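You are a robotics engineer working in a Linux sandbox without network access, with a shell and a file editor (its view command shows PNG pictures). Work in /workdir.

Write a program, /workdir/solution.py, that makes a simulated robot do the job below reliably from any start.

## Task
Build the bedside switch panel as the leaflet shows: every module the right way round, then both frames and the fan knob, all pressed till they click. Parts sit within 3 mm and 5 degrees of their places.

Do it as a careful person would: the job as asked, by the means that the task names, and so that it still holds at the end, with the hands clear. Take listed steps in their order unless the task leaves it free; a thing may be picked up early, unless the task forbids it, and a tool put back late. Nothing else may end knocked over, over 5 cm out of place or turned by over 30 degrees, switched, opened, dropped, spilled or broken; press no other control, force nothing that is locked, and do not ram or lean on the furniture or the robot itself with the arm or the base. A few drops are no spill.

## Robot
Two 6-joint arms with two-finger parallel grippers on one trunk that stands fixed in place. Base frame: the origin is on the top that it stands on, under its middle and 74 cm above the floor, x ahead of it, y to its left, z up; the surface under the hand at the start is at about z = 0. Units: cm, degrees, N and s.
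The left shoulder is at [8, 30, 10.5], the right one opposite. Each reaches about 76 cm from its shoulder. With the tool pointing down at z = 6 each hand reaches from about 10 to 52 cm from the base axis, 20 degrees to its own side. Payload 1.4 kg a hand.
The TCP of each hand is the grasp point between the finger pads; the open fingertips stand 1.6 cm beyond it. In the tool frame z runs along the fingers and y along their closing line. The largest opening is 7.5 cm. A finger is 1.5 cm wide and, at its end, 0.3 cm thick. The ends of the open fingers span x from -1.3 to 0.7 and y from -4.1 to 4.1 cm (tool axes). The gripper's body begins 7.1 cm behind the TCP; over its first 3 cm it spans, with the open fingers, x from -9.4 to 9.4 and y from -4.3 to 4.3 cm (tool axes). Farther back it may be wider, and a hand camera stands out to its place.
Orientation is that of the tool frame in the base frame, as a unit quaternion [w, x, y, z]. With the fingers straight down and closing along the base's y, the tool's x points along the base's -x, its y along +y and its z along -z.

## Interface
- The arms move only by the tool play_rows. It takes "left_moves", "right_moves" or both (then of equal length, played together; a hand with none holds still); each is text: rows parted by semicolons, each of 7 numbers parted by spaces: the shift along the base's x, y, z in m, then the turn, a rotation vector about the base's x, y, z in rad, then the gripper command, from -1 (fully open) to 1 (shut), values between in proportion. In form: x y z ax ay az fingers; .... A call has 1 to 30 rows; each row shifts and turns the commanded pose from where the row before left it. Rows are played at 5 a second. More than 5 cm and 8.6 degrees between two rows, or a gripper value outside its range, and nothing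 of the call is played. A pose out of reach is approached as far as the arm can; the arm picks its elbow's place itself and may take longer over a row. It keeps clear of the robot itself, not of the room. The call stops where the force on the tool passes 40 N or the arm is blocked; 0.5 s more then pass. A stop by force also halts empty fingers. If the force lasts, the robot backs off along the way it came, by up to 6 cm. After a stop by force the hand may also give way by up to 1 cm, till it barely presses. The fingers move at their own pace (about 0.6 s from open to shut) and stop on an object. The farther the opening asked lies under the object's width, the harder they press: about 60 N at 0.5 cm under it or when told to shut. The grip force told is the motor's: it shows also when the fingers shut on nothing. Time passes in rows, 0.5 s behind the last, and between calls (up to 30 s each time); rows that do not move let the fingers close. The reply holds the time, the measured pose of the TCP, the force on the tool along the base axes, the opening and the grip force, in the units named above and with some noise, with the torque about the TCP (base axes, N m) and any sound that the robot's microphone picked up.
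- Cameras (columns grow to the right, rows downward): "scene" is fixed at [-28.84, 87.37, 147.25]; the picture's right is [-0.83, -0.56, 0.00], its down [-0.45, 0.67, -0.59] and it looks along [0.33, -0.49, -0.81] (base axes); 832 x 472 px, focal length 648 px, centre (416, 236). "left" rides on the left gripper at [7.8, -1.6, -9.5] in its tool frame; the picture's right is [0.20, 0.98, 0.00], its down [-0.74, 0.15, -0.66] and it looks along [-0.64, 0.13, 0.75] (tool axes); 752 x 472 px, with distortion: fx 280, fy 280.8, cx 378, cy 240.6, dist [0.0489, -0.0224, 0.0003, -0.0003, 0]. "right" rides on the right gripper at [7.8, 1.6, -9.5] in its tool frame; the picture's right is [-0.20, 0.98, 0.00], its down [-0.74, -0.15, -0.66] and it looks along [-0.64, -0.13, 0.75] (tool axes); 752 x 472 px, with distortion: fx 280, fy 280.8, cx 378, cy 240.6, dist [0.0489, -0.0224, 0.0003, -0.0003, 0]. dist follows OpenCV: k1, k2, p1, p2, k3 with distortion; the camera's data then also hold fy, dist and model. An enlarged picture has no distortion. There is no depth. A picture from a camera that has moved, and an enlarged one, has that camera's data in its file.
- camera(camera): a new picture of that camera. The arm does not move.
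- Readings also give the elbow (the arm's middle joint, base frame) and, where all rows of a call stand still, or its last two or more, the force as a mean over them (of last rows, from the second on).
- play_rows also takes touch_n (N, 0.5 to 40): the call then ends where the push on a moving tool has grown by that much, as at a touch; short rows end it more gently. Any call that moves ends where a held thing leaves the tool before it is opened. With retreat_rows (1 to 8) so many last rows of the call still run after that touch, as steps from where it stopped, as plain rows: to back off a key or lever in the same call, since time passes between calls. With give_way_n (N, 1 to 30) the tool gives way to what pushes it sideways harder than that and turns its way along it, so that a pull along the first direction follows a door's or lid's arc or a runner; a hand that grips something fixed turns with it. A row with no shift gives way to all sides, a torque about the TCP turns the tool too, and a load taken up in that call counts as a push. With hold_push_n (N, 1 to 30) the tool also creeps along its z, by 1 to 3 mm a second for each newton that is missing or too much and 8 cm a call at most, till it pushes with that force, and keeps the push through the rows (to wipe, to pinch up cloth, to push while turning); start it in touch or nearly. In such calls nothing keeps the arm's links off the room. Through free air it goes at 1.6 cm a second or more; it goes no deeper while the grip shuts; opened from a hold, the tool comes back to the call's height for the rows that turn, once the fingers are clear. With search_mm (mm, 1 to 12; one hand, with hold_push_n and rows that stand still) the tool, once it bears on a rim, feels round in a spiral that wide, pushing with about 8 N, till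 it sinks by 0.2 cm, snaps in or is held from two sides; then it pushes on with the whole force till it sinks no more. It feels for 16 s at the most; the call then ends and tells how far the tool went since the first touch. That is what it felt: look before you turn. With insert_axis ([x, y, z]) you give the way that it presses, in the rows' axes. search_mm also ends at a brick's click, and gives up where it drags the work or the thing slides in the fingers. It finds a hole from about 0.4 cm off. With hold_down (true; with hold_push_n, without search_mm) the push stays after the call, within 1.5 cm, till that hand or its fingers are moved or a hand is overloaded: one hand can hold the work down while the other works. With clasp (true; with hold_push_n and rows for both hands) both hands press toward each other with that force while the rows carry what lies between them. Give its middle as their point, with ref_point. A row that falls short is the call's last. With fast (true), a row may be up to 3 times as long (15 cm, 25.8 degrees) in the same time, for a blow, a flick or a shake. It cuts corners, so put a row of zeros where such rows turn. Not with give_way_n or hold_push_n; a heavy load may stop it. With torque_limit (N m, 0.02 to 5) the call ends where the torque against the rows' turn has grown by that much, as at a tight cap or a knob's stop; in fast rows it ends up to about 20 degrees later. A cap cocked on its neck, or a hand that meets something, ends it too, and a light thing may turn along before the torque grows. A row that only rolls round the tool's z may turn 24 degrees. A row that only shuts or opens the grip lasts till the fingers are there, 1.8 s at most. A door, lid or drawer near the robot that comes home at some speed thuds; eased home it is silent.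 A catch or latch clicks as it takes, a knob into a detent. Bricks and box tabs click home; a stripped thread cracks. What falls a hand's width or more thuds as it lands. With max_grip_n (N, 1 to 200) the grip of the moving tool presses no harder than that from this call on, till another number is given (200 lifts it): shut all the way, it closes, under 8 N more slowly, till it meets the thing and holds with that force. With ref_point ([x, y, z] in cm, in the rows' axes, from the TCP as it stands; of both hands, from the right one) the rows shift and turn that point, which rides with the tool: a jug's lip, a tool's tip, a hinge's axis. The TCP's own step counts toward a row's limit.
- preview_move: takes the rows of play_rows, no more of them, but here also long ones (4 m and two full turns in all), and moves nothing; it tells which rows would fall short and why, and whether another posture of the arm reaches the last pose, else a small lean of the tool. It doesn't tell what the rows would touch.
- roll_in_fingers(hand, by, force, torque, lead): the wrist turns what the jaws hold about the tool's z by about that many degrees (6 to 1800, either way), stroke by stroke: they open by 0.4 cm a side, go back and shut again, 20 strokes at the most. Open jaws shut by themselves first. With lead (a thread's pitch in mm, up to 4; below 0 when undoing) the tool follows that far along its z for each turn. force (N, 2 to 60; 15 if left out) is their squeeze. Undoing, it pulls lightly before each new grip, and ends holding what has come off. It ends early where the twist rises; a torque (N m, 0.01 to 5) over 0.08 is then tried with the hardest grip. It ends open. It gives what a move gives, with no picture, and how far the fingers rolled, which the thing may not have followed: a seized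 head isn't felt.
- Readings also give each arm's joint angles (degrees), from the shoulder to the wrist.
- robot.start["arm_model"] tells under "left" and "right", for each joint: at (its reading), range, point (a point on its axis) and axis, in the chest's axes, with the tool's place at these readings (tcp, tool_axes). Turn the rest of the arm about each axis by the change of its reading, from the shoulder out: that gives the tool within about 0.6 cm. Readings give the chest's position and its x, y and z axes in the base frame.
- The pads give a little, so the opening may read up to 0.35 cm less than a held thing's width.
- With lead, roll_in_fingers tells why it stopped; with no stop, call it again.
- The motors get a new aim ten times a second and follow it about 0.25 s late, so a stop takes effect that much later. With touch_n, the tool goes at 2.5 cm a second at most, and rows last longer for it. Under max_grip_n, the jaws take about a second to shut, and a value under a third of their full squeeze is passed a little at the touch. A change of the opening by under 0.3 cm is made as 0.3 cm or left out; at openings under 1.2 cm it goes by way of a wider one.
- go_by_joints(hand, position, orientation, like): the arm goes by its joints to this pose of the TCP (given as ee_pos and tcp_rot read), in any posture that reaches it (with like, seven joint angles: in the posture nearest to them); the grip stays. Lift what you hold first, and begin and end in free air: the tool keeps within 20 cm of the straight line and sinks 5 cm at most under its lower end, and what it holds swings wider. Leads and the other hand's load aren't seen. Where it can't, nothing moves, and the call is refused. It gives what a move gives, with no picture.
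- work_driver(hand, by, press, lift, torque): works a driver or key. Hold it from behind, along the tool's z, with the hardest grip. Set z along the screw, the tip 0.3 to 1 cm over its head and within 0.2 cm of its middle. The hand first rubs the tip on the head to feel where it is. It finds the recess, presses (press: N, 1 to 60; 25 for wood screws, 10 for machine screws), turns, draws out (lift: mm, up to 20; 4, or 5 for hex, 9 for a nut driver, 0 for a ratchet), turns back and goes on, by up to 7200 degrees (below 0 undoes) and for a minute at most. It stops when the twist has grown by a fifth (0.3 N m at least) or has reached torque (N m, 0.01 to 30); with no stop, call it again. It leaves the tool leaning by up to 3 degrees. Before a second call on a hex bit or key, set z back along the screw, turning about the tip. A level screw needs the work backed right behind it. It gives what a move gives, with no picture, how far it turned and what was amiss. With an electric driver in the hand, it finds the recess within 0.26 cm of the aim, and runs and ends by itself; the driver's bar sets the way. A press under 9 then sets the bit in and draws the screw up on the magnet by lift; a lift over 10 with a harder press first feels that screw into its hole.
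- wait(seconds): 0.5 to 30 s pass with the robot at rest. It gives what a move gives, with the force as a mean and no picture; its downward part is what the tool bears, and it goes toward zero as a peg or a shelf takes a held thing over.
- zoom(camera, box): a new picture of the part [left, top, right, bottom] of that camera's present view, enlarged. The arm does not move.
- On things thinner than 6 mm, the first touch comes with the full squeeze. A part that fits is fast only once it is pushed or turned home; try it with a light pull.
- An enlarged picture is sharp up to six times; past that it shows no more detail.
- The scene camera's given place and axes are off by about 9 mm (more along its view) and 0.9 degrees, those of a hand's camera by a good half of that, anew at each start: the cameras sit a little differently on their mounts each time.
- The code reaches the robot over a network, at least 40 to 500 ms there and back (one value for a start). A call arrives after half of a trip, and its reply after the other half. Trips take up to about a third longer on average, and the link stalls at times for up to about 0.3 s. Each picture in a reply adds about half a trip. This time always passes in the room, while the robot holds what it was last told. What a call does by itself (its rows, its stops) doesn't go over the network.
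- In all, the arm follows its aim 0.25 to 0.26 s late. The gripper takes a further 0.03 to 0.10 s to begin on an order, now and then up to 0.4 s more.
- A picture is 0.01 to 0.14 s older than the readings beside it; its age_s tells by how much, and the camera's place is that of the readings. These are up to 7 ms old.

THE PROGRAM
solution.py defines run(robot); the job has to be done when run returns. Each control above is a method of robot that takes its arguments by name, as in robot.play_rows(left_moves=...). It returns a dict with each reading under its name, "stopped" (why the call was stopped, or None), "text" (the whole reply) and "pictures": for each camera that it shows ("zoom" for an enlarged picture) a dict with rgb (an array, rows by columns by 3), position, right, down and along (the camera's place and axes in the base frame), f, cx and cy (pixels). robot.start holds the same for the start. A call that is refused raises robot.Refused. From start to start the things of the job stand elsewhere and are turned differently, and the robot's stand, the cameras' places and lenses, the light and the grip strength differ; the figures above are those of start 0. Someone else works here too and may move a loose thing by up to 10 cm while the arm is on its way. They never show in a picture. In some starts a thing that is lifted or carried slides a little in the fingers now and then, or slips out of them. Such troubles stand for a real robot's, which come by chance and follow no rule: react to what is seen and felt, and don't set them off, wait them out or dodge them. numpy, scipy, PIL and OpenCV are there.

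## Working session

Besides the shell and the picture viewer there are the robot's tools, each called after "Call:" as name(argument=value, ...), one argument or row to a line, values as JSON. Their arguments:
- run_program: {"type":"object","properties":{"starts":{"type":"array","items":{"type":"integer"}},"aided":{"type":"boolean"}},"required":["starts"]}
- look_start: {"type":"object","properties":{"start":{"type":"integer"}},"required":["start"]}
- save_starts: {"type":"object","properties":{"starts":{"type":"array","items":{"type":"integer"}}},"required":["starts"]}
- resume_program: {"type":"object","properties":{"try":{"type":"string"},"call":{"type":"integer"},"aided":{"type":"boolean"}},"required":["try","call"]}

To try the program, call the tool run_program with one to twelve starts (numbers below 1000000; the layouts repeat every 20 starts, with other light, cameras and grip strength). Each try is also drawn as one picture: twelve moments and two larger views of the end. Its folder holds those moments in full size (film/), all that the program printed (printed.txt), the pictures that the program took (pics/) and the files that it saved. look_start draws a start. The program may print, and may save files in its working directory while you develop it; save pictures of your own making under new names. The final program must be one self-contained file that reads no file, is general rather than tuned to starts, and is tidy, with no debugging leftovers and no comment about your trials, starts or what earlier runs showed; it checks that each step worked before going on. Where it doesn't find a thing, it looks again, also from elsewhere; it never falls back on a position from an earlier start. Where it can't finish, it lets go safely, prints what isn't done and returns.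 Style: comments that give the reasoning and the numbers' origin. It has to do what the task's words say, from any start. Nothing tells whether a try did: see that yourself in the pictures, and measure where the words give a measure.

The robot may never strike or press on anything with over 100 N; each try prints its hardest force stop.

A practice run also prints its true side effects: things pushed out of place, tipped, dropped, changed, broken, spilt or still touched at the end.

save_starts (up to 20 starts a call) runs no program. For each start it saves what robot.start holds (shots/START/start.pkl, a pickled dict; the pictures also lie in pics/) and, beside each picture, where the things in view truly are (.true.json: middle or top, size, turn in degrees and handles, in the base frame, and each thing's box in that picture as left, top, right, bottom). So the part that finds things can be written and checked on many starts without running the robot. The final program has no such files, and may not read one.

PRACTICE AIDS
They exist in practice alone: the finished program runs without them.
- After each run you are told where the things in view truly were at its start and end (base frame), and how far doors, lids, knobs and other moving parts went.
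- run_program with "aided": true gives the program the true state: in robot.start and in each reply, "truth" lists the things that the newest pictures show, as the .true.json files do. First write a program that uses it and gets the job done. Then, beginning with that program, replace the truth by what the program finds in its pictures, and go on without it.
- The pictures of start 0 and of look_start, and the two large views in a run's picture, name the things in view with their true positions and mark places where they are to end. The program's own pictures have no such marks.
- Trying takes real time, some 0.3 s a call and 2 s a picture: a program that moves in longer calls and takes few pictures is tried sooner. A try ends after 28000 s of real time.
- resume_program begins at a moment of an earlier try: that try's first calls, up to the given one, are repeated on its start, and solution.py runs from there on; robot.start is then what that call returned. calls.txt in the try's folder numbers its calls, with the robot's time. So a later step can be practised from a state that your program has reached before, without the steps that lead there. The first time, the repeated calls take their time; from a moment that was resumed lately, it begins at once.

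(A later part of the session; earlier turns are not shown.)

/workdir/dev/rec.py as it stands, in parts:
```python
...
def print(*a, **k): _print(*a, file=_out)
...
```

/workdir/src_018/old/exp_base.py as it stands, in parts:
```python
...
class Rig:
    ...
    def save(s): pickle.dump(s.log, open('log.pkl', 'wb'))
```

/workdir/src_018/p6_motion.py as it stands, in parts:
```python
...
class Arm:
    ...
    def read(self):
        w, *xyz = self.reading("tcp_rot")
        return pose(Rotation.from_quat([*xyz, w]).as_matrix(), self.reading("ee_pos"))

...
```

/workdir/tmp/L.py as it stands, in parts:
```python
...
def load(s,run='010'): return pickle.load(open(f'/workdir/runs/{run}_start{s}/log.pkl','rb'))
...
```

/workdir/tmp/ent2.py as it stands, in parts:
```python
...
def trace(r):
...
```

View /workdir/tmp/a.png

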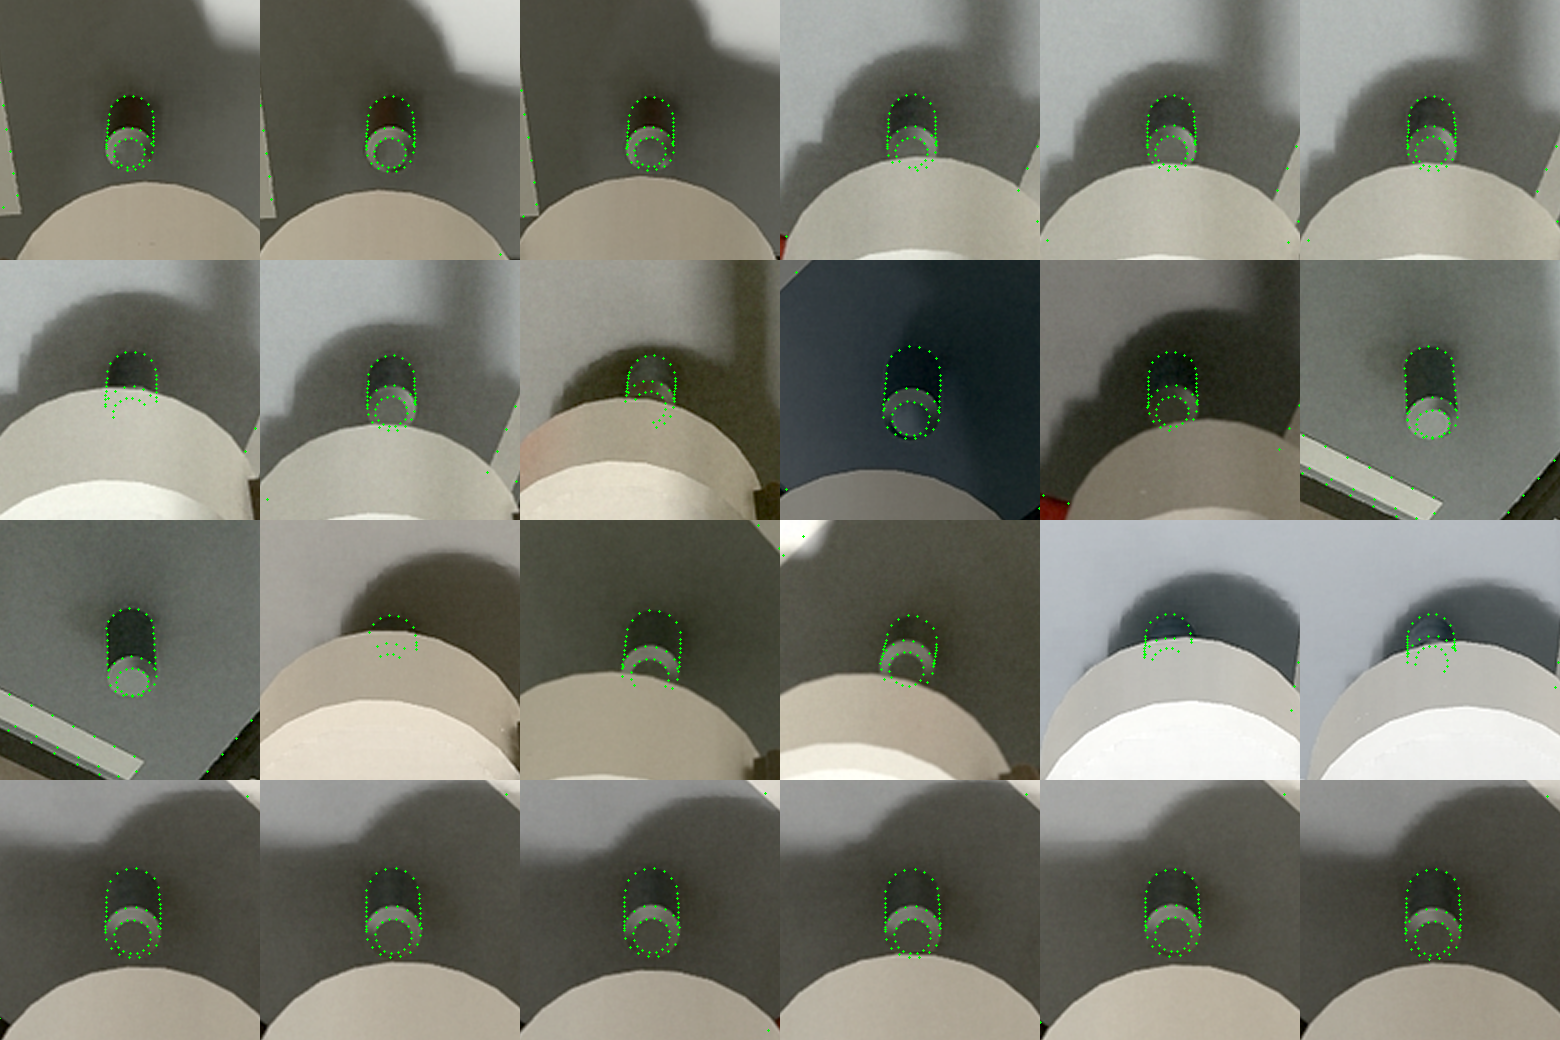

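```bash
cd /workdir && export OMP_NUM_THREADS=1 && cat > tmp/ent3.py <<'EOF'
exec(open('tmp/ent2.py').read().split("\nif __name__")[0])
for r in rows:
    if eval(sys.argv[2]): print(trace(r)[:150],'|',np.array(r['off'][-2])[:3].round(2),np.array(r['off'][-1]).round(1)[:5])
EOF
python3 tmp/ent3.py 018 "r['kind']=='knob'"
```

```text
0#488 knol -5: (0 0 1.6 t1 F-0) (0 0.2 1.1 t2 F5) S(0.1 0.2 1.2 t5 F7) (-0.4 -0.3 2.9 t3 F0) (-0.2 0.2 3.7 t3 F-2) | [-0.04 -0.03  1.39] [-0.   0.   0.8  3.  -2.7]
0#497 knol -5: (0.1 -0.1 1.4 t1 F0) (0.1 0 1.1 t1 F4) S(0.3 0 1.2 t8 F8) (0.2 -1.0 2.4 t3 F-1) (-0.3 -0.1 3.4 t5 F-2) (0.2 0.1 4.7 t8 F-1) | [ 0.04 -0.08  1.26] [-0.1  0.   0.8  4.7 -4.5]
0#508 knol -5: (0 0 1.6 t1 F0) (0 0.1 1.1 t1 F6) S(0 0 0 t1 F-2)! (0 0 0 t0 F-1) (0 0 0 t0 F-0) | [ 0.05 -0.01  1.42] [ 0.  -0.2 -0.1 -0.2 -0.3]
1#409 knor -5: (-0.1 -0.1 1.7 t2 F0) (-0.2 -0.1 1.1 t3 F6) S(-0.2 -0.1 1.2 t6 F9) (0.1 -0.2 2.4 t3 F-2) (-0.1 -0.2 3.7 t4 F-2) | [ 0.01 -0.07  1.43] [-0.1 -0.   0.7  3.1  2.3]
1#418 knor -5: (-0.2 0.1 1.5 t2 F1) (-0.2 0.1 1.1 t2 F6) S(-0.2 0.1 1.2 t5 F8) (0.1 -0.1 2.9 t3 F-0) (-0.1 0.1 3.4 t3 F-1) (-0.2 -0.1 4.3 t4 F0) | [-0.    0.12  1.39] [-0.1  0.   0.8  2.9  1.7]
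1#429 knor -5: (-0.1 -0.1 1.5 t2 F0) (-0.2 0.1 1.1 t2 F6) S(-0.2 0.1 1.2 t5 F7) (0.3 0 3.0 t3 F-2) (0.1 0.1 4.0 t4 F2) | [ 0.06 -0.11  1.27] [-0.1  0.   0.8  3.1  1.9]
1#439 knor -5: (0 -0.1 1.7 t1 F1) (0 -0.1 1.1 t2 F6) S(-0.1 0 1.2 t5 F10) (0.2 0 2.7 t3 F-0) (0.1 0.1 3.4 t3 F-1) (0 -0.1 4.6 t5 F-1) | [-0.02 -0.03  1.51] [-0.2 -0.   0.8  2.7  2.4]
1#448 knor -5: (0 -0.1 1.8 t1 F0) (0.1 0 0.4 t1 F0) (0 0 0.2 t0 F-1) (0 0 0.2 t0 F0) | [-0.03 -0.01  1.6 ] [ 0.  -0.1  0.2  0.   0.2]
2#417 knor -10: (-0.1 -0.1 2.0 t0 F0) (-0.1 0 1.1 t1 F6) S(0 0 0 t1 F-2)! (0 0 0 t0 F-1) (0 0 0 t0 F-1) (0 0 0 t0 F2) | [ 0.02 -0.01  1.9 ] [-0.1  0.1 -0.1 -0.7 -0.2]
3#397 knor -5: (0 -0.1 1.6 t2 F0) (0.1 0 0.6 t2 F-0) (0 0 0.2 t0 F-1) (0 0 0.2 t0 F0) | [ 0.03 -0.05  1.35] [ 0.   0.   0.3 -0.6 -0. ]
5#346 knor -10: (0 0 1.6 t0 F1) (0.1 -0.1 0.4 t1 F-1) (0.1 0 0.2 t0 F-2) (0.1 0 0.2 t0 F-0) | [-0.04 -0.01  1.44] [0.  0.1 0.2 0.3 0.4]
7#395 knor -10: (0 0.1 1.7 t1 F-0) (0 0.2 1.1 t1 F8) S(-0.2 0.3 1.2 t10 F9) (0.3 -0.9 1.1 t2 F0) (0.6 0.4 3.8 t8 F-1) | [ 0.16 -0.    1.59] [ 0.3 -0.2  0.9  9.6 -0.9]
7#405 knor -10: (0 -0.1 1.8 t1 F1) (-0.1 0 0.2 t1 F1) (-0.1 0 0.2 t0 F0) (-0.1 0 0.2 t0 F-0) (-0.1 0 0.2 t0 F-1) | [-0.06 -0.03  1.68] [ 0.1 -0.   0.   0.  -0.1]
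9#434 knol 0: (-0.2 0 1.8 t1 F0) (-0.2 0.1 1.1 t1 F9) S(-0.1 0.2 1.2 t5 F8) (-0.2 -0.7 3.1 t2 F-2) (0.1 -0.2 4.1 t3 F-3) | [ 0.04 -0.06  1.49] [-0.   0.1  0.8 -1.   3.8]
9#443 knol 0: (-0.1 0 2.1 t1 F1) (-0.1 0 1.1 t1 F6) S(-0.1 0.1 1.1 t4 F7) (-0.1 -0.1 3.2 t2 F-0) (0 0 4.0 t2 F-1) | [-0.05  0.04  1.77] [-0.   0.1  0.8 -0.2  3.1]
9#451 knol 0: (-0.1 0 1.8 t1 F-0) (0 0.1 1.1 t1 F5) S(0 0.2 1.2 t7 F10) (0.1 -1.3 2.7 t2 F0) (0.4 -0.3 4.0 t5 F-2) | [-0.04 -0.    1.55] [ 0.   0.3  0.8 -1.8  5.6]
9#461 knol 0: (-0.1 0 2.0 t1 F-0) (-0.1 0.1 1.1 t1 F8) S(0 0.1 1.1 t4 F10) (0 -0.4 3.1 t2 F-0) (0.1 -0.2 3.8 t2 F-2) | [0.01 0.01 1.67] [-0.   0.1  0.7 -0.8  3.1]
9#470 knol 0: (-0.1 0 1.9 t2 F0) (-0.1 0.1 1.1 t1 F6) S(0 0.2 1.2 t5 F9) (0 -0.7 2.9 t2 F-1) (0.3 -0.1 4.1 t3 F-1) | [0.02 0.02 1.62] [-0.   0.2  0.7 -0.8  3.9]
9#491 knol 0: (0 0 1.8 t1 F1) (0 0 1.0 t1 F6) S(0 0 0.3 t2 F0) (0 0 0.2 t0 F-2) (0 0 0.2 t0 F-0) (0 0 0.2 t0 F-0) | [0.05 0.   1.54] [0.1 0.  0.  0.5 1.4]
13#377 knor -10: (0.2 0 1.9 t1 F1) (0.1 0 1.1 t2 F4) S(0.1 0 0.3 t2 F-1) (0.1 0 0.2 t0 F-2) (0.1 0 0.2 t0 F-1) | [-0.02  0.03  1.7 ] [0.  0.  0.1 1.  0.9]
15#385 knor 0: (0 0 1.6 t1 F0) (-0.1 0.1 1.1 t1 F6) S(0 0 0.2 t1 F1) (0 0 0.2 t0 F-1) (0 0 0.2 t0 F-0) | [-0.01  0.06  1.28] [ 0.1  0.1 -0.   0.   0.4]
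17#414 knor -5: (-0.1 0 1.7 t1 F0) (-0.1 0 1.1 t2 F5) S(0 0 0.3 t1 F0) (0 0 0.2 t0 F-2) (0 0 0.2 t0 F0) (0 0 0.2 t0 F0) | [0.02 0.01 1.5 ] [ 0.1 -0.   0.1  0.  -1. ]
19#518 knor 10: (0 -0.3 1.4 t2 F0) (0 -0.2 1.1 t1 F2) S(0 -0.2 1.1 t1 F10) (0 -0.2 1.7 t1 F-1) (-0.1 -0.1 4.2 t0 F-1) | [0.07 0.06 1.18] [ 0.   0.   0.8 -1.6 -1.1]
19#528 knor 10: (0 -0.2 1.7 t2 F-1) (0 0 0.6 t2 F1) (0 0 0.2 t0 F-3) (0 0 0.2 t0 F1) | [ 0.   -0.07  1.39] [ 0.1 -0.2  0.4 -0.2 -0. ]
```

```bash
cd /workdir && export OMP_NUM_THREADS=1 && python3 tmp/ent2.py 018 "r['kind']=='blank'" | cut -c1-175; echo; python3 tmp/ent2.py 018 "r['kind'] in ('service','privacy','charger') and r['off'][-1][2]>1" | cut -c1-195
```

```text
0#223 blal 0: (0 0 2.8 t1 F0) (-0.1 0 1.7 t1 F1) (0 0 1.1 t1 F2) (0 0 1.1 t1 F3) (0 -0.1 1.1 t2 F-1) (0 -0.1 1.1 t2 F-0)
1#231 blal 5: (0 0 2.8 t0 F-1) (0 0 1.5 t1 F3) (0 0 1.0 t1 F3) (0 0 1.0 t1 F3) (0 0 1.0 t1 F-2) (0 0 1.0 t1 F-0)
2#213 blal 5: (0 -0.1 2.6 t1 F1) (0 0 1.4 t1 F3) (0 0 0.8 t1 F5) (0 0 0.8 t1 F4) (0 0 0.8 t1 F-1) (0 0 0.8 t1 F-0)
3#197 blal 5: (0.2 0 2.5 t0 F-2) (0 0.1 1.5 t0 F0) (0 0.1 1.4 t0 F6) (0 0.1 1.4 t0 F5) (0 0.1 1.6 t1 F-1) (0 0.1 1.6 t1 F1)
5#174 blal 5: (0 0.1 2.8 t1 F0) (0 0.1 1.4 t1 F3) (0 0.1 0.8 t1 F3) (0 0.1 0.8 t1 F-1) (0 0.1 0.8 t1 F-0)
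7#194 blal 5: (-0.1 -0.1 2.4 t1 F-1) (0 0 1.4 t1 F3) (0 0 0.8 t1 F3) (0 0 0.8 t1 F2) (0 -0.1 0.8 t4 F-2) (0 -0.1 0.8 t4 F-1)
9#238 blal 0: (-0.1 -0.1 2.6 t1 F2) (0 0 1.4 t0 F5) (0 0 0.7 t0 F4) (0 0 0.7 t0 F-1) (0 0 0.7 t0 F-0) (0 0 0.7 t0 F-0)
13#200 blal 5: (0.1 0 2.8 t1 F1) (0 0.1 2.0 t0 F6) S(0 0 0.7 t0 F-0) (0 0 0.7 t0 F-1) (0 0 0.7 t0 F-2) (0 0 0.7 t0 F-1)
15#194 blar 0: (0 0.1 2.7 t1 F-1) (0.1 0.1 1.5 t1 F3) (0.1 0.1 0.8 t1 F4) (0.1 0 0.8 t4 F-2) (0.1 0 0.8 t4 F-0)
17#205 blal 0: (0 0.1 2.3 t1 F1) (0.1 0.1 1.5 t1 F4) (0.1 0 0.9 t1 F2) (0.1 0 0.9 t1 F2) (0.1 0 0.9 t5 F-2) (0.1 0 0.9 t5 F-0)
19#236 blal 0: (0 -0.1 2.3 t1 F-1) (0.1 0 1.5 t1 F1) (0.1 0 0.9 t1 F3) (0.1 0 0.9 t1 F2) (0.1 0 0.9 t1 F-2) (0.1 0 0.9 t1 F-1)

0#144 pril 5: (0 0 2.4 t0 F1) (0 -0.1 1.4 t0 F4) (0 -0.1 1.2 t1 F3) (0 -0.1 1.2 t1 F3) (0 -0.1 1.2 t2 F-2) (0 -0.1 1.2 t2 F2)
2#235 serr 10: (0.1 0 2.8 t1 F0) (0 0.1 1.5 t0 F1) (0 0.1 1.3 t0 F4) (0 0.1 1.3 t0 F2) (0 0.1 1.6 t4 F0) (0 0.1 1.6 t4 F-0)
3#140 prir -35: (0.2 0 2.8 t5 F0) (0 0.1 1.6 t4 F1) (0 0 1.3 t3 F6) (0 0 1.3 t3 F3) (0 0.2 1.5 t10 F-1) (0 0.2 1.5 t10 F-2)
3#270 char 5: (0 0 2.4 t0 F-0) (0 0 1.6 t0 F2) (0 0 1.3 t0 F5) (0 0 1.3 t0 F3) (0 0.2 1.6 t9 F-1) (0 0.2 1.6 t9 F1)
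7#263 chal 0: (0 -0.1 2.8 t0 F-1) (0 0 1.5 t0 F2) (0 0 1.3 t1 F6) (0 0 1.3 t1 F4) (0 -0.1 1.6 t3 F-2) (0 -0.1 1.6 t3 F1)
9#157 pril 0: (0.1 0 2.2 t0 F0) (0.1 -0.1 1.4 t1 F3) (0.1 -0.1 1.3 t1 F4) (0.1 -0.1 1.3 t1 F3) (0 -0.2 1.6 t5 F-1) (0 -0.2 1.6 t5 F-0)
12#147 prir -35: (0.2 0.1 2.5 t7 F0) (0.1 0.2 2.2 t6 F3) S(-0.2 0.1 1.5 t4 F1) (-0.2 0.1 1.5 t5 F0) (-0.2 0.1 1.5 t5 F2) (-0.2 0.1 1.6 t3 F-1) (-0.2 0.1 1.6 t3 F-0) (-0.2 0.1 1.6 t3 F-1)
17#135 pril 10: (0 0 2.5 t1 F-0) (0 0 1.4 t1 F4) (0 0 1.3 t1 F5) (0 0 1.3 t1 F0) (0 0 1.6 t3 F-2) (0 0 1.6 t3 F1)
17#239 serr 5: (0.1 0 2.8 t1 F-1) (0 0 1.5 t0 F2) (0 0 1.2 t0 F2) (0 0 1.1 t0 F3) (0 0 1.1 t2 F0) (0 0 1.1 t2 F1)
19#126 pril 10: (0 0 2.8 t1 F0) (0 0 1.5 t1 F2) (0 0 1.3 t1 F5) (0 0 1.3 t1 F2) (0 -0.1 1.6 t7 F-1) (0 -0.1 1.6 t7 F0)
```

```bash
cd /workdir && export OMP_NUM_THREADS=1 && python3 tmp/ent.py 018 | cut -c1-300; cat tmp/slips.py | head -40; for s in 0 1 2 9 19; do echo == $s; grep -n "SURVEY\|slip\|left the\|thud" runs/018_start$s/dev.txt | cut -c1-200; done
```

```text
regulator 12 search 0 final h 0.2 0.4 0.4 0.5 0.5 0.5 0.5 0.6 0.7 0.7 0.7 0.9
socket 11 search 0 final h 0.3 0.4 0.4 0.5 0.5 0.5 0.6 0.6 0.7 0.7 0.8
frame 22 search 1 final h 0.2 0.2 0.2 0.2 0.2 0.2s 0.3 0.3 0.3 0.3 0.3 0.3 0.4 0.4 0.5 0.5 0.5 0.5 0.6 0.6 0.6 0.6
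knob 24 search 19 final h -0.1s -0.1s -0.0s 0.0s 0.1 0.1s 0.1s 0.2 0.2 0.3 0.3 0.7s 0.7s 0.7s 0.8s 0.8s 0.8s 0.8s 0.8s 0.8s 0.8s 0.8s 0.8s 0.9s
single 98 search 33 final h 0.6 0.7s 0.7 0.7s 0.7s 0.7s 0.7 0.7s 0.7s 0.7 0.8s 0.8 0.8s 0.8 0.8 0.8s 0.9 0.9 0.9 0.9 1.0 1.0 1.0 1.2 1.2 1.3 1.3 1.3 1.3 1.3 1.4 2.0s 2.1s
failed: [('0', 100, 'lamp', 0, 1.24), ('0', 144, 'privacy', 5, 1.2), ('0', 191, 'lamp', 10, 1.33), ('0', 223, 'blank', 0, 1.08), ('0', 390, 'lamp', 0, 1.32), ('1', 321, 'lamp', 0, 1.2), ('2', 235, 'service', 10, 1.29), ('2', 306, 'lamp', 5, 1.29), ('3', 67, 'lamp', -10, 1.03), ('3', 103, 'lamp', 0, 
direct 114 rms last stage [0.04 0.04 2.5  0.18 0.18 0.16] stages 2.7 lean>25 4
search 53 rms last stage [0.07 0.05 2.34 0.22 0.34 0.16] stages 3.0 lean>25 8
exec(open('/workdir/tmp/hold.py').read().split("if __name__")[0])
for run in sys.argv[1:]:
    D=pickle.load(open(f'/workdir/runs/{run}/log.pkl','rb'));C=cals(D['states'][min(D['states'])]);prev={};holds=0
    for e in D['log']:
        r=e['reply']
        if e['name']!='play_rows' or e['n']>700: continue
        h='left' if 'left_moves' in e['kw'] else 'right'
        if r[h+'_grip_force']<20 or r[h+'_grip_width']<1:
            if prev.get(h) and r[h+'_grip_force']>=20 or 'left the' in (r['stopped'] or ''): print(run,e['n'],'LOST',r['stopped'])
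            prev[h]=None;continue
        T=C[h].true(read_pose(r,h));tip=(T@shift(z=2))[:3,3]
        tr=[t for t in r.get('truth',[]) if np.linalg.norm(t['centre']-tip)<2.5 and 'panel' not in t['name']]
        if not tr: continue
        t=min(tr,key=lambda t:np.linalg.norm(t['centre']-tip));loc=apply(inv(T),np.array([t['centre']]))[0];lean=np.degrees(np.arctan2(-T[2,0],-T[2,2]))
        cur=(loc,t['tilt'],lean,e['n'],t['name'],r[h+'_wrist_force'][2])
        p=prev.get(h)
        if p is None: holds+=1
        elif p[4]==cur[4] and abs(cur[5])<4 and abs(p[5])<4:
            d=loc-p[0];dt=abs(abs(cur[1]-p[1])-abs(cur[2]-p[2]))
            if np.linalg.norm(d)>0.55 or (dt>2.5 and abs(cur[2]-p[2])<8): print(run,p[3],e['n'],t['name'],'d',d,'tilt',p[1],cur[1],'lean %.0f %.0f'%(p[2],cur[2]))
        prev[h]=cur
    print(run,'holds',holds)
== 0
2:SURVEY #38 ['left', 'right'] False 17s panel [33.    4.66] -94.1 missing []
106:SURVEY #307 ['left', 'right'] True 13s panel [32.86  4.72] -93.9 missing []
== 1
2:SURVEY #38 ['left', 'right'] False 15s panel [28.73 -0.66] -89.9 missing []
26:SURVEY #98 ['right'] True 5s panel [28.74 -0.71] -90.2 missing []
== 2
2:SURVEY #38 ['left', 'right'] False 15s panel [36.21 -1.31] -98.4 missing []
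169:SURVEY #409 ['right'] True 1s panel [36.11 -1.28] -98.1 missing []
== 9
2:SURVEY #38 ['left', 'right'] False 16s panel [29.43  8.49] -90.0 missing ['privacy']
30:SURVEY #109 ['left'] False 5s panel [29.25  8.62] -90.2 missing []
== 19
2:SURVEY #38 ['left', 'right'] False 15s panel [31.61 -1.1 ] -85.9 missing []
68:    #177 t272 left_=15 p [31.46, 15.78, 7.12] F [1.1, 0.8, 0.3] w 0.0 41.4 row 4 (left): the held thing left the tool; the commanded po 
69:SURVEY #216 ['left', 'right'] True 15s panel [31.5  -1.07] -85.9 missing []
102:    #290 t447 left_=28 p [25.32, 23.37, 11.2] F [0.7, -1.5, 0.2] w 0.0 40.3 row 14 (left): the held thing left the tool; the commanded p 
103:SURVEY #329 ['left', 'right'] True 13s panel [31.53 -1.07] -85.9 missing []
```

```bash
cd /workdir && export OMP_NUM_THREADS=1 && sed -n 96,112p runs/018_start0/dev.txt | cut -c1-220; echo; sed -n 20,30p runs/018_start1/dev.txt | cut -c1-200; echo;  sed -n 165,172p runs/018_start2/dev.txt | cut -c1-200; echo; sed -n 2,3p runs/018_start9/dev.txt;  sed -n 27,32p runs/018_start9/dev.txt | cut -c1-200; echo; sed -n 63,71p runs/018_start19/dev.txt | cut -c1-200;  sed -n 98,105p runs/018_start19/dev.txt | cut -c1-200; python3 tmp/slips.py $(cd runs; ls -d 018_*) | grep -v holds | cut -c1-150
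```

```text
  #258 panel 0.82 176 [-0.19  0.1   0.02  0.02 -0.11  0.21] [0.51 0.47]
  off [ 0.18 -0.05  3.02 -0.09  0.59 -0.3 ]
  off [-0.14 -0.01  2.65 -0.26  0.58  0.27]
  off [-0.05  0.05  2.74  0.23 -0.06  0.11]
    #263 t436 left_=5 hold_=10 searc=4 p [28.88, 7.79, 6.89] F [0.3, -1.0, 0.1] w 4.4 59.8 row 5 (left): it sank and bears again, or is held from two s ince the first touch: [-0.06, -0.03, -1.4]
  off [ 0.07 -0.16  0.67  0.49 -1.1   0.03]
  #266 panel 0.73 192 [ 0.13 -0.12  0.05 -0.04 -0.33 -0.17] [0.5  0.42]
    #269 t443 left_=5 p [28.73, 7.49, 6.88] F [-2.7, 1.3, 15.1] w 0.0 43.6  heard: snap
  pressed #269 [ 0.18 -0.07 -0.05] l lean 0 F [-2.7  1.3 15.1] snaps 7 0
STEP charger none
SURVEY #307 ['left', 'right'] True 13s panel [32.86  4.72] -93.9 missing []
    so0.66(35,30,t0) fr0.59(45,29,t0) fr0.55(44,-21,t0) la0.53(37,-12,t86) ch0.51(26,41,t82) kn0.50(28,-14,t0)
STEP #307 t481 charger (charger) left via -3 1 w4.5 ? [26.01 41.21  1.41] [29.   24.59  1.93] c6.4
  #310 again 0.91 80 [-0.03 -0.43 -0.23  0.29 -0.56 -0.41]
STEP #310 t505 charger (charger) left via -4 1 w4.5 sure [25.58 40.99  1.49] [29.   24.59  1.93] c6.6
  #312 again 0.91 80 [-0.03  0.05 -0.01  0.01  0.14 -0.16]
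  #318 hand 0.88 60 [ 0.02  0.01  0.09  0.18 -1.45  0.04]

  off [-0.05  0.07  0.66  0.27 -0.19  0.08]
  #73 panel 0.87 231 [-0.11  0.1  -0.02 -0.05 -0.19  0.17] [0.65 0.58]
    #76 t108 left_=7 p [33.12, 3.6, 6.72] F [0.2, -1.3, 13.9] w 0.0 35.1  heard: snap
  pressed #76 [ 0.05 -0.04 -0.04] l lean 10 F [ 0.2 -1.3 13.9] snaps 2 0
STEP #77 t110 lamp (lamp) right via 41 -45 w4.5 sure [ 36.98 -18.9    2.02] [ 34.8  -24.8    4.04] c4.3
  #80 again 0.00 0 [ 0.  0.  0.  0.  0. -0.]
SURVEY #98 ['right'] True 5s panel [28.74 -0.71] -90.2 missing []
    so0.76(34,23,t1) pr0.74(25,19,t86) bl0.73(32,16,t86) la0.57(21,14,t88) ch0.56(24,34,t86) fr0.54(43,23,t0) la0.56(30,-20,t87) fr0.56(44,-24,t0) se0.51(26,-24,t0) kn0.48(22,-17,t23) la0.44(27,-29,t8
STEP #98 t136 lamp (lamp) right via 42 -45 w4.5 sure [ 30.24 -19.97   2.04] [ 34.8  -25.     4.04] c4.3
  #100 again 0.88 59 [-0.22  0.28  0.11  1.29  0.4   0.22]
  #106 hand 0.83 53 [ 0.1  -0.01 -0.16  0.03  0.65 -0.05]

    #384 t585 right=4 p [32.27, -1.0, 6.45] F [1.1, 1.1, 21.9] w 5.21 0.1  heard: snap
  pressed #384 [ 0.13 -0.09 -0.23] r lean 10 F [ 1.1  1.1 21.9] snaps 12 0
STEP #385 t587 knob (knob) right IN 15 15 w2.8 sure [ 28.59 -17.79   1.61] [40.33 -1.96  7.1 ] c0.8
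  #387 again 0.88 34 [-0.26 -0.08 -0.01  0.02  0.03  0.38]
SURVEY #409 ['right'] True 1s panel [36.11 -1.28] -98.1 missing []
    kn0.64(30,-26,t0)
STEP #409 t611 knob (knob) right IN -10 -10 w2.8 sure [ 29.83 -25.86   1.57] [40.37 -1.89  7.1 ] c0.8
  #411 again 0.92 34 [-0.15  0.11  0.04 -0.25  0.04  0.78]

SURVEY #38 ['left', 'right'] False 16s panel [29.43  8.49] -90.0 missing ['privacy']
    la0.62(30,40,t86) ch0.61(23,39,t86) so0.61(34,33,t0) se0.61(26,-18,t87) kn0.60(26,-8,t0) la0.59(21,28,t105) fr0.58(44,34,t0) fr0.57(43,-17,t0) bl0.56(38,25,t87) la0.56(26,-24,t86) la0.54(34,-9,t1) re0.49(33,-24,t1)
  #88 hand 0.69 66 [ 0.12  0.13  0.22  0.36 -0.33  0.27]
    #89 t132 left_=10 touch=10 p [26.66, 33.68, 6.67] F [-0.6, 0.4, 0.7] w 4.42 51.6 row 6 (left): the force on the tool changed by as much as wa 
    #90 t133 left_=8 touch=10 p [26.61, 33.61, 6.64] F [-1.0, 0.5, 0.4] w 4.42 51.8 row 3 (left): the force on the tool changed by as much as wa 
SURVEY #109 ['left'] False 5s panel [29.25  8.62] -90.2 missing []
    la0.62(27,33,t86) se0.61(26,-18,t87) kn0.60(26,-8,t0) fr0.57(43,-17,t0) la0.56(26,-24,t86) fr0.59(44,34,t0) la0.58(21,28,t105) ch0.58(23,39,t86) so0.52(34,33,t1) pr0.48(26,33,t0) bl0.41(38,25,t86)
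  #111 hand 0.80 65 [ 0.    0.02 -0.09  0.21  0.03  0.31]

  #165 panel 0.83 217 [-0.   -0.03  0.01 -0.2   0.29  0.01] [0.6  0.63]
    #168 t256 right=7 p [35.59, -6.54, 6.84] F [-1.1, 0.7, 15.8] w 0.0 36.6  heard: snap
  pressed #168 [-0.12 -0.17 -0.07] r lean 10 F [-1.1  0.7 15.8] snaps 5 0
STEP #169 t257 blank (blank) left via 47 -40 w4.5 sure [37.16 15.92  1.81] [26.   17.4   4.04] c4.0
  #172 again 0.81 70 [ 0.03  0.35 -0.05  0.14 -1.08 -0.16]
    #177 t272 left_=15 p [31.46, 15.78, 7.12] F [1.1, 0.8, 0.3] w 0.0 41.4 row 4 (left): the held thing left the tool; the commanded po 
SURVEY #216 ['left', 'right'] True 15s panel [31.5  -1.07] -85.9 missing []
    se0.61(26,-26,t1) bl0.57(35,18,t86) so0.57(34,26,t1) fr0.57(43,-26,t1) kn0.57(26,-18,t0) la0.52(37,-20,t86) fr0.49(44,24,t0) ch0.44(24,35,t86)
STEP #216 t311 blank (blank) left via 46 -40 w4.5 sure [35.1  17.97  2.04] [26.   17.4   4.04] c3.9
  #274 again 0.91 85 [-0.32  0.31 -0.06 -0.68  0.59 -0.59]
  #280 hand 0.93 67 [ 0.08 -0.    0.19 -0.06 -0.26 -0.01]
STEP #283 t434 charger (charger) left via 46 -40 w4.5 sure [25.86 31.73  1.82] [26.   17.4   4.04] c3.9
  #285 again 0.91 80 [ 0.08 -0.08 -0.06 -0.27 -0.21 -0.72]
    #290 t447 left_=28 p [25.32, 23.37, 11.2] F [0.7, -1.5, 0.2] w 0.0 40.3 row 14 (left): the held thing left the tool; the commanded p 
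SURVEY #329 ['left', 'right'] True 13s panel [31.53 -1.07] -85.9 missing []
    ch0.69(26,41,t86) so0.53(34,26,t0) la0.52(37,-20,t86) kn0.51(26,-19,t0) fr0.50(43,-26,t1) fr0.45(44,24,t0)
STEP #329 t486 charger (charger) left via 1 1 w4.5 ? [26.48 41.37  1.1 ] [25.2  40.38  1.13] c6.6
018_start0 485 486 fan knob d [ 0.36  0.21 -0.16] tilt 1 4 lean -4 -4
018_start1 184 185 lamp switch d [-0.11  0.13 -0.55] tilt 89 1 lean 50 -39
018_start12 314 315 lamp switch d [ 0.08 -0.05  0.12] tilt 3 4 lean -11 -15
018_start12 327 329 lamp switch d [-0.48  0.1   0.12] tilt 5 2 lean 8 15
018_start12 342 344 lamp switch d [-0.34  0.15  0.19] tilt 3 3 lean 18 24
018_start12 357 359 lamp switch d [-0.32  0.13  0.3 ] tilt 3 4 lean 28 34
018_start12 383 385 lamp switch d [ 0.43 -0.15  0.26] tilt 3 5 lean -23 -30
018_start12 397 399 lamp switch d [ 0.19 -0.02  0.19] tilt 3 4 lean -32 -39
018_start12 409 410 lamp switch d [-1.64  0.56 -1.06] tilt 0 2 lean 35 34
018_start12 410 411 lamp switch d [ 1.93 -0.77  1.  ] tilt 2 1 lean 34 35
018_start12 413 415 lamp switch d [ 0.03  0.31 -0.07] tilt 3 3 lean 37 31
018_start19 89 90 lamp switch d [-0.13  0.55  0.13] tilt 0 0 lean 14 15
018_start19 156 157 lamp switch d [-0.39 -0.1  -0.39] tilt 1 1 lean 11 9
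018_start19 177 LOST stopped in row 4 (left hand): the held thing left the tool; the commanded pose is now the measured one
018_start19 290 LOST stopped in row 14 (left hand): the held thing left the tool; the commanded pose is now the measured one
018_start19 449 450 socket module d [-0.03  0.47 -0.38] tilt 0 1 lean -0 0
018_start5 248 249 lamp switch d [-0.28 -0.28  0.45] tilt 86 1 lean 41 -45
018_start7 171 172 lamp switch d [-0.48 -0.16 -0.43] tilt 0 0 lean 25 25
018_start9 224 226 blank module d [-0.04 -0.04 -0.05] tilt 2 5 lean -35 -29
018_start9 291 292 charger module d [ 0.5  -0.28 -0.17] tilt 86 3 lean 45 -40
```

```bash
cd /workdir && export OMP_NUM_THREADS=1 && cat tmp/S.py | head -50; cat tmp/show.py; python3 - <<'EOF'
import pickle
for s,k in ((9,'priv'),(0,'charg')):
    D=pickle.load(open(f'/workdir/runs/018_start{s}/log.pkl','rb'))
    seen={}
    for e in D['log'][:38]:
        for t in e['reply'].get('truth') or []:
            if k in t['name']: seen[str(t)]=e['n']
    print(seen)
EOF
sed -n 3p runs/018_start0/dev.txt
```

```text
exec(open('/workdir/tmp/L.py').read())
def survey_of(run,k=0):
    D=loadrun(run);st=D['start']
    E=[e for e in D['log'] if e['name']=='camera'][18*k:18*k+18]
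    V=[View(e['reply']['pictures'][e['kw']['camera']],e['kw']['camera'],e['read'][e['kw']['camera']+'_grip_width']) for e in E]
    cal={h:Calibration(h,read_pose(st,h),inv(read_pose(st,h))@View(st['pictures'][h],h,0).told) for h in SIDE}
    return V,cal,E
exec(open('/workdir/tmp/L.py').read())
SH={'socket':SOCKET,'regulator':REGULATOR,'frame':FRAME,'knob':KNOB,'panel':PANEL}
def logview(e):
    pic=list(e['reply']['pictures'].values())[0];h=e['kw']['camera']
    v=View(pic,h,e['read'][h+'_grip_width']);v.T=e.get('view',v.T);return v
if __name__=='__main__':
    D=loadrun(sys.argv[1]);ims=[]
    for e in D['log']:
        if e['n'] in map(int,sys.argv[3:]):
            v=logview(e);im=draw(v,[Thing(SH.get(k,SINGLE),T) for k,T in e.get('things',[])] if sys.argv[2]=='1' else [])
            cv2.putText(im,str(e['n']),(5,20),0,.7,(255,255,0),2);ims.append(im)
    if len(ims)%2: ims.append(0*ims[0])
    cv2.imwrite('/workdir/tmp/a.png',np.concatenate([np.concatenate(ims[i:i+2],1) for i in range(0,len(ims),2)])[...,::-1])
{"{'name': 'privacy switch', 'centre': [26.4, 33.4, 2.5], 'size': [2.2, 4.5, 3.3], 'yaw': -88.0, 'tilt': 0, 'foot_top_z': [0.8, 4.1]}": 38}
{"{'name': 'charger module', 'centre': [25.8, 40.1, 1.7], 'size': [2.2, 4.5, 3.3], 'yaw': 98.0, 'tilt': 75, 'foot_top_z': [-0.3, 3.7]}": 38}
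    bl0.70(34,22,t87) pr0.64(25,26,t87) so0.63(34,30,t0) la0.62(27,22,t0) la0.60(33,37,t86) la0.57(37,-12,t86) fr0.57(45,29,t0) la0.56(30,-31,t86) se0.53(28,-22,t86) re0.52(34,-23,t1) fr0.50(44,-21,t0) kn0.45(28,-14,t0) ch0.34(54,-18,t1)
```

```bash
cd /workdir && export OMP_NUM_THREADS=1 && python3 tmp/show.py 018_start9 1 2 4 16 18 && cp tmp/a.png tmp/b.png && python3 tmp/show.py 018_start0 1 2 4 16 18 && python3 -c "
from PIL import Image
a,b=Image.open('tmp/b.png'),Image.open('tmp/a.png');c=Image.new('RGB',(a.width,a.height));c.paste(a.crop((0,0,a.width,472)),(0,0));c.paste(b.crop((0,0,a.width,472)),(0,472));c.save('tmp/a.png')"
```

```text
(no output)
```

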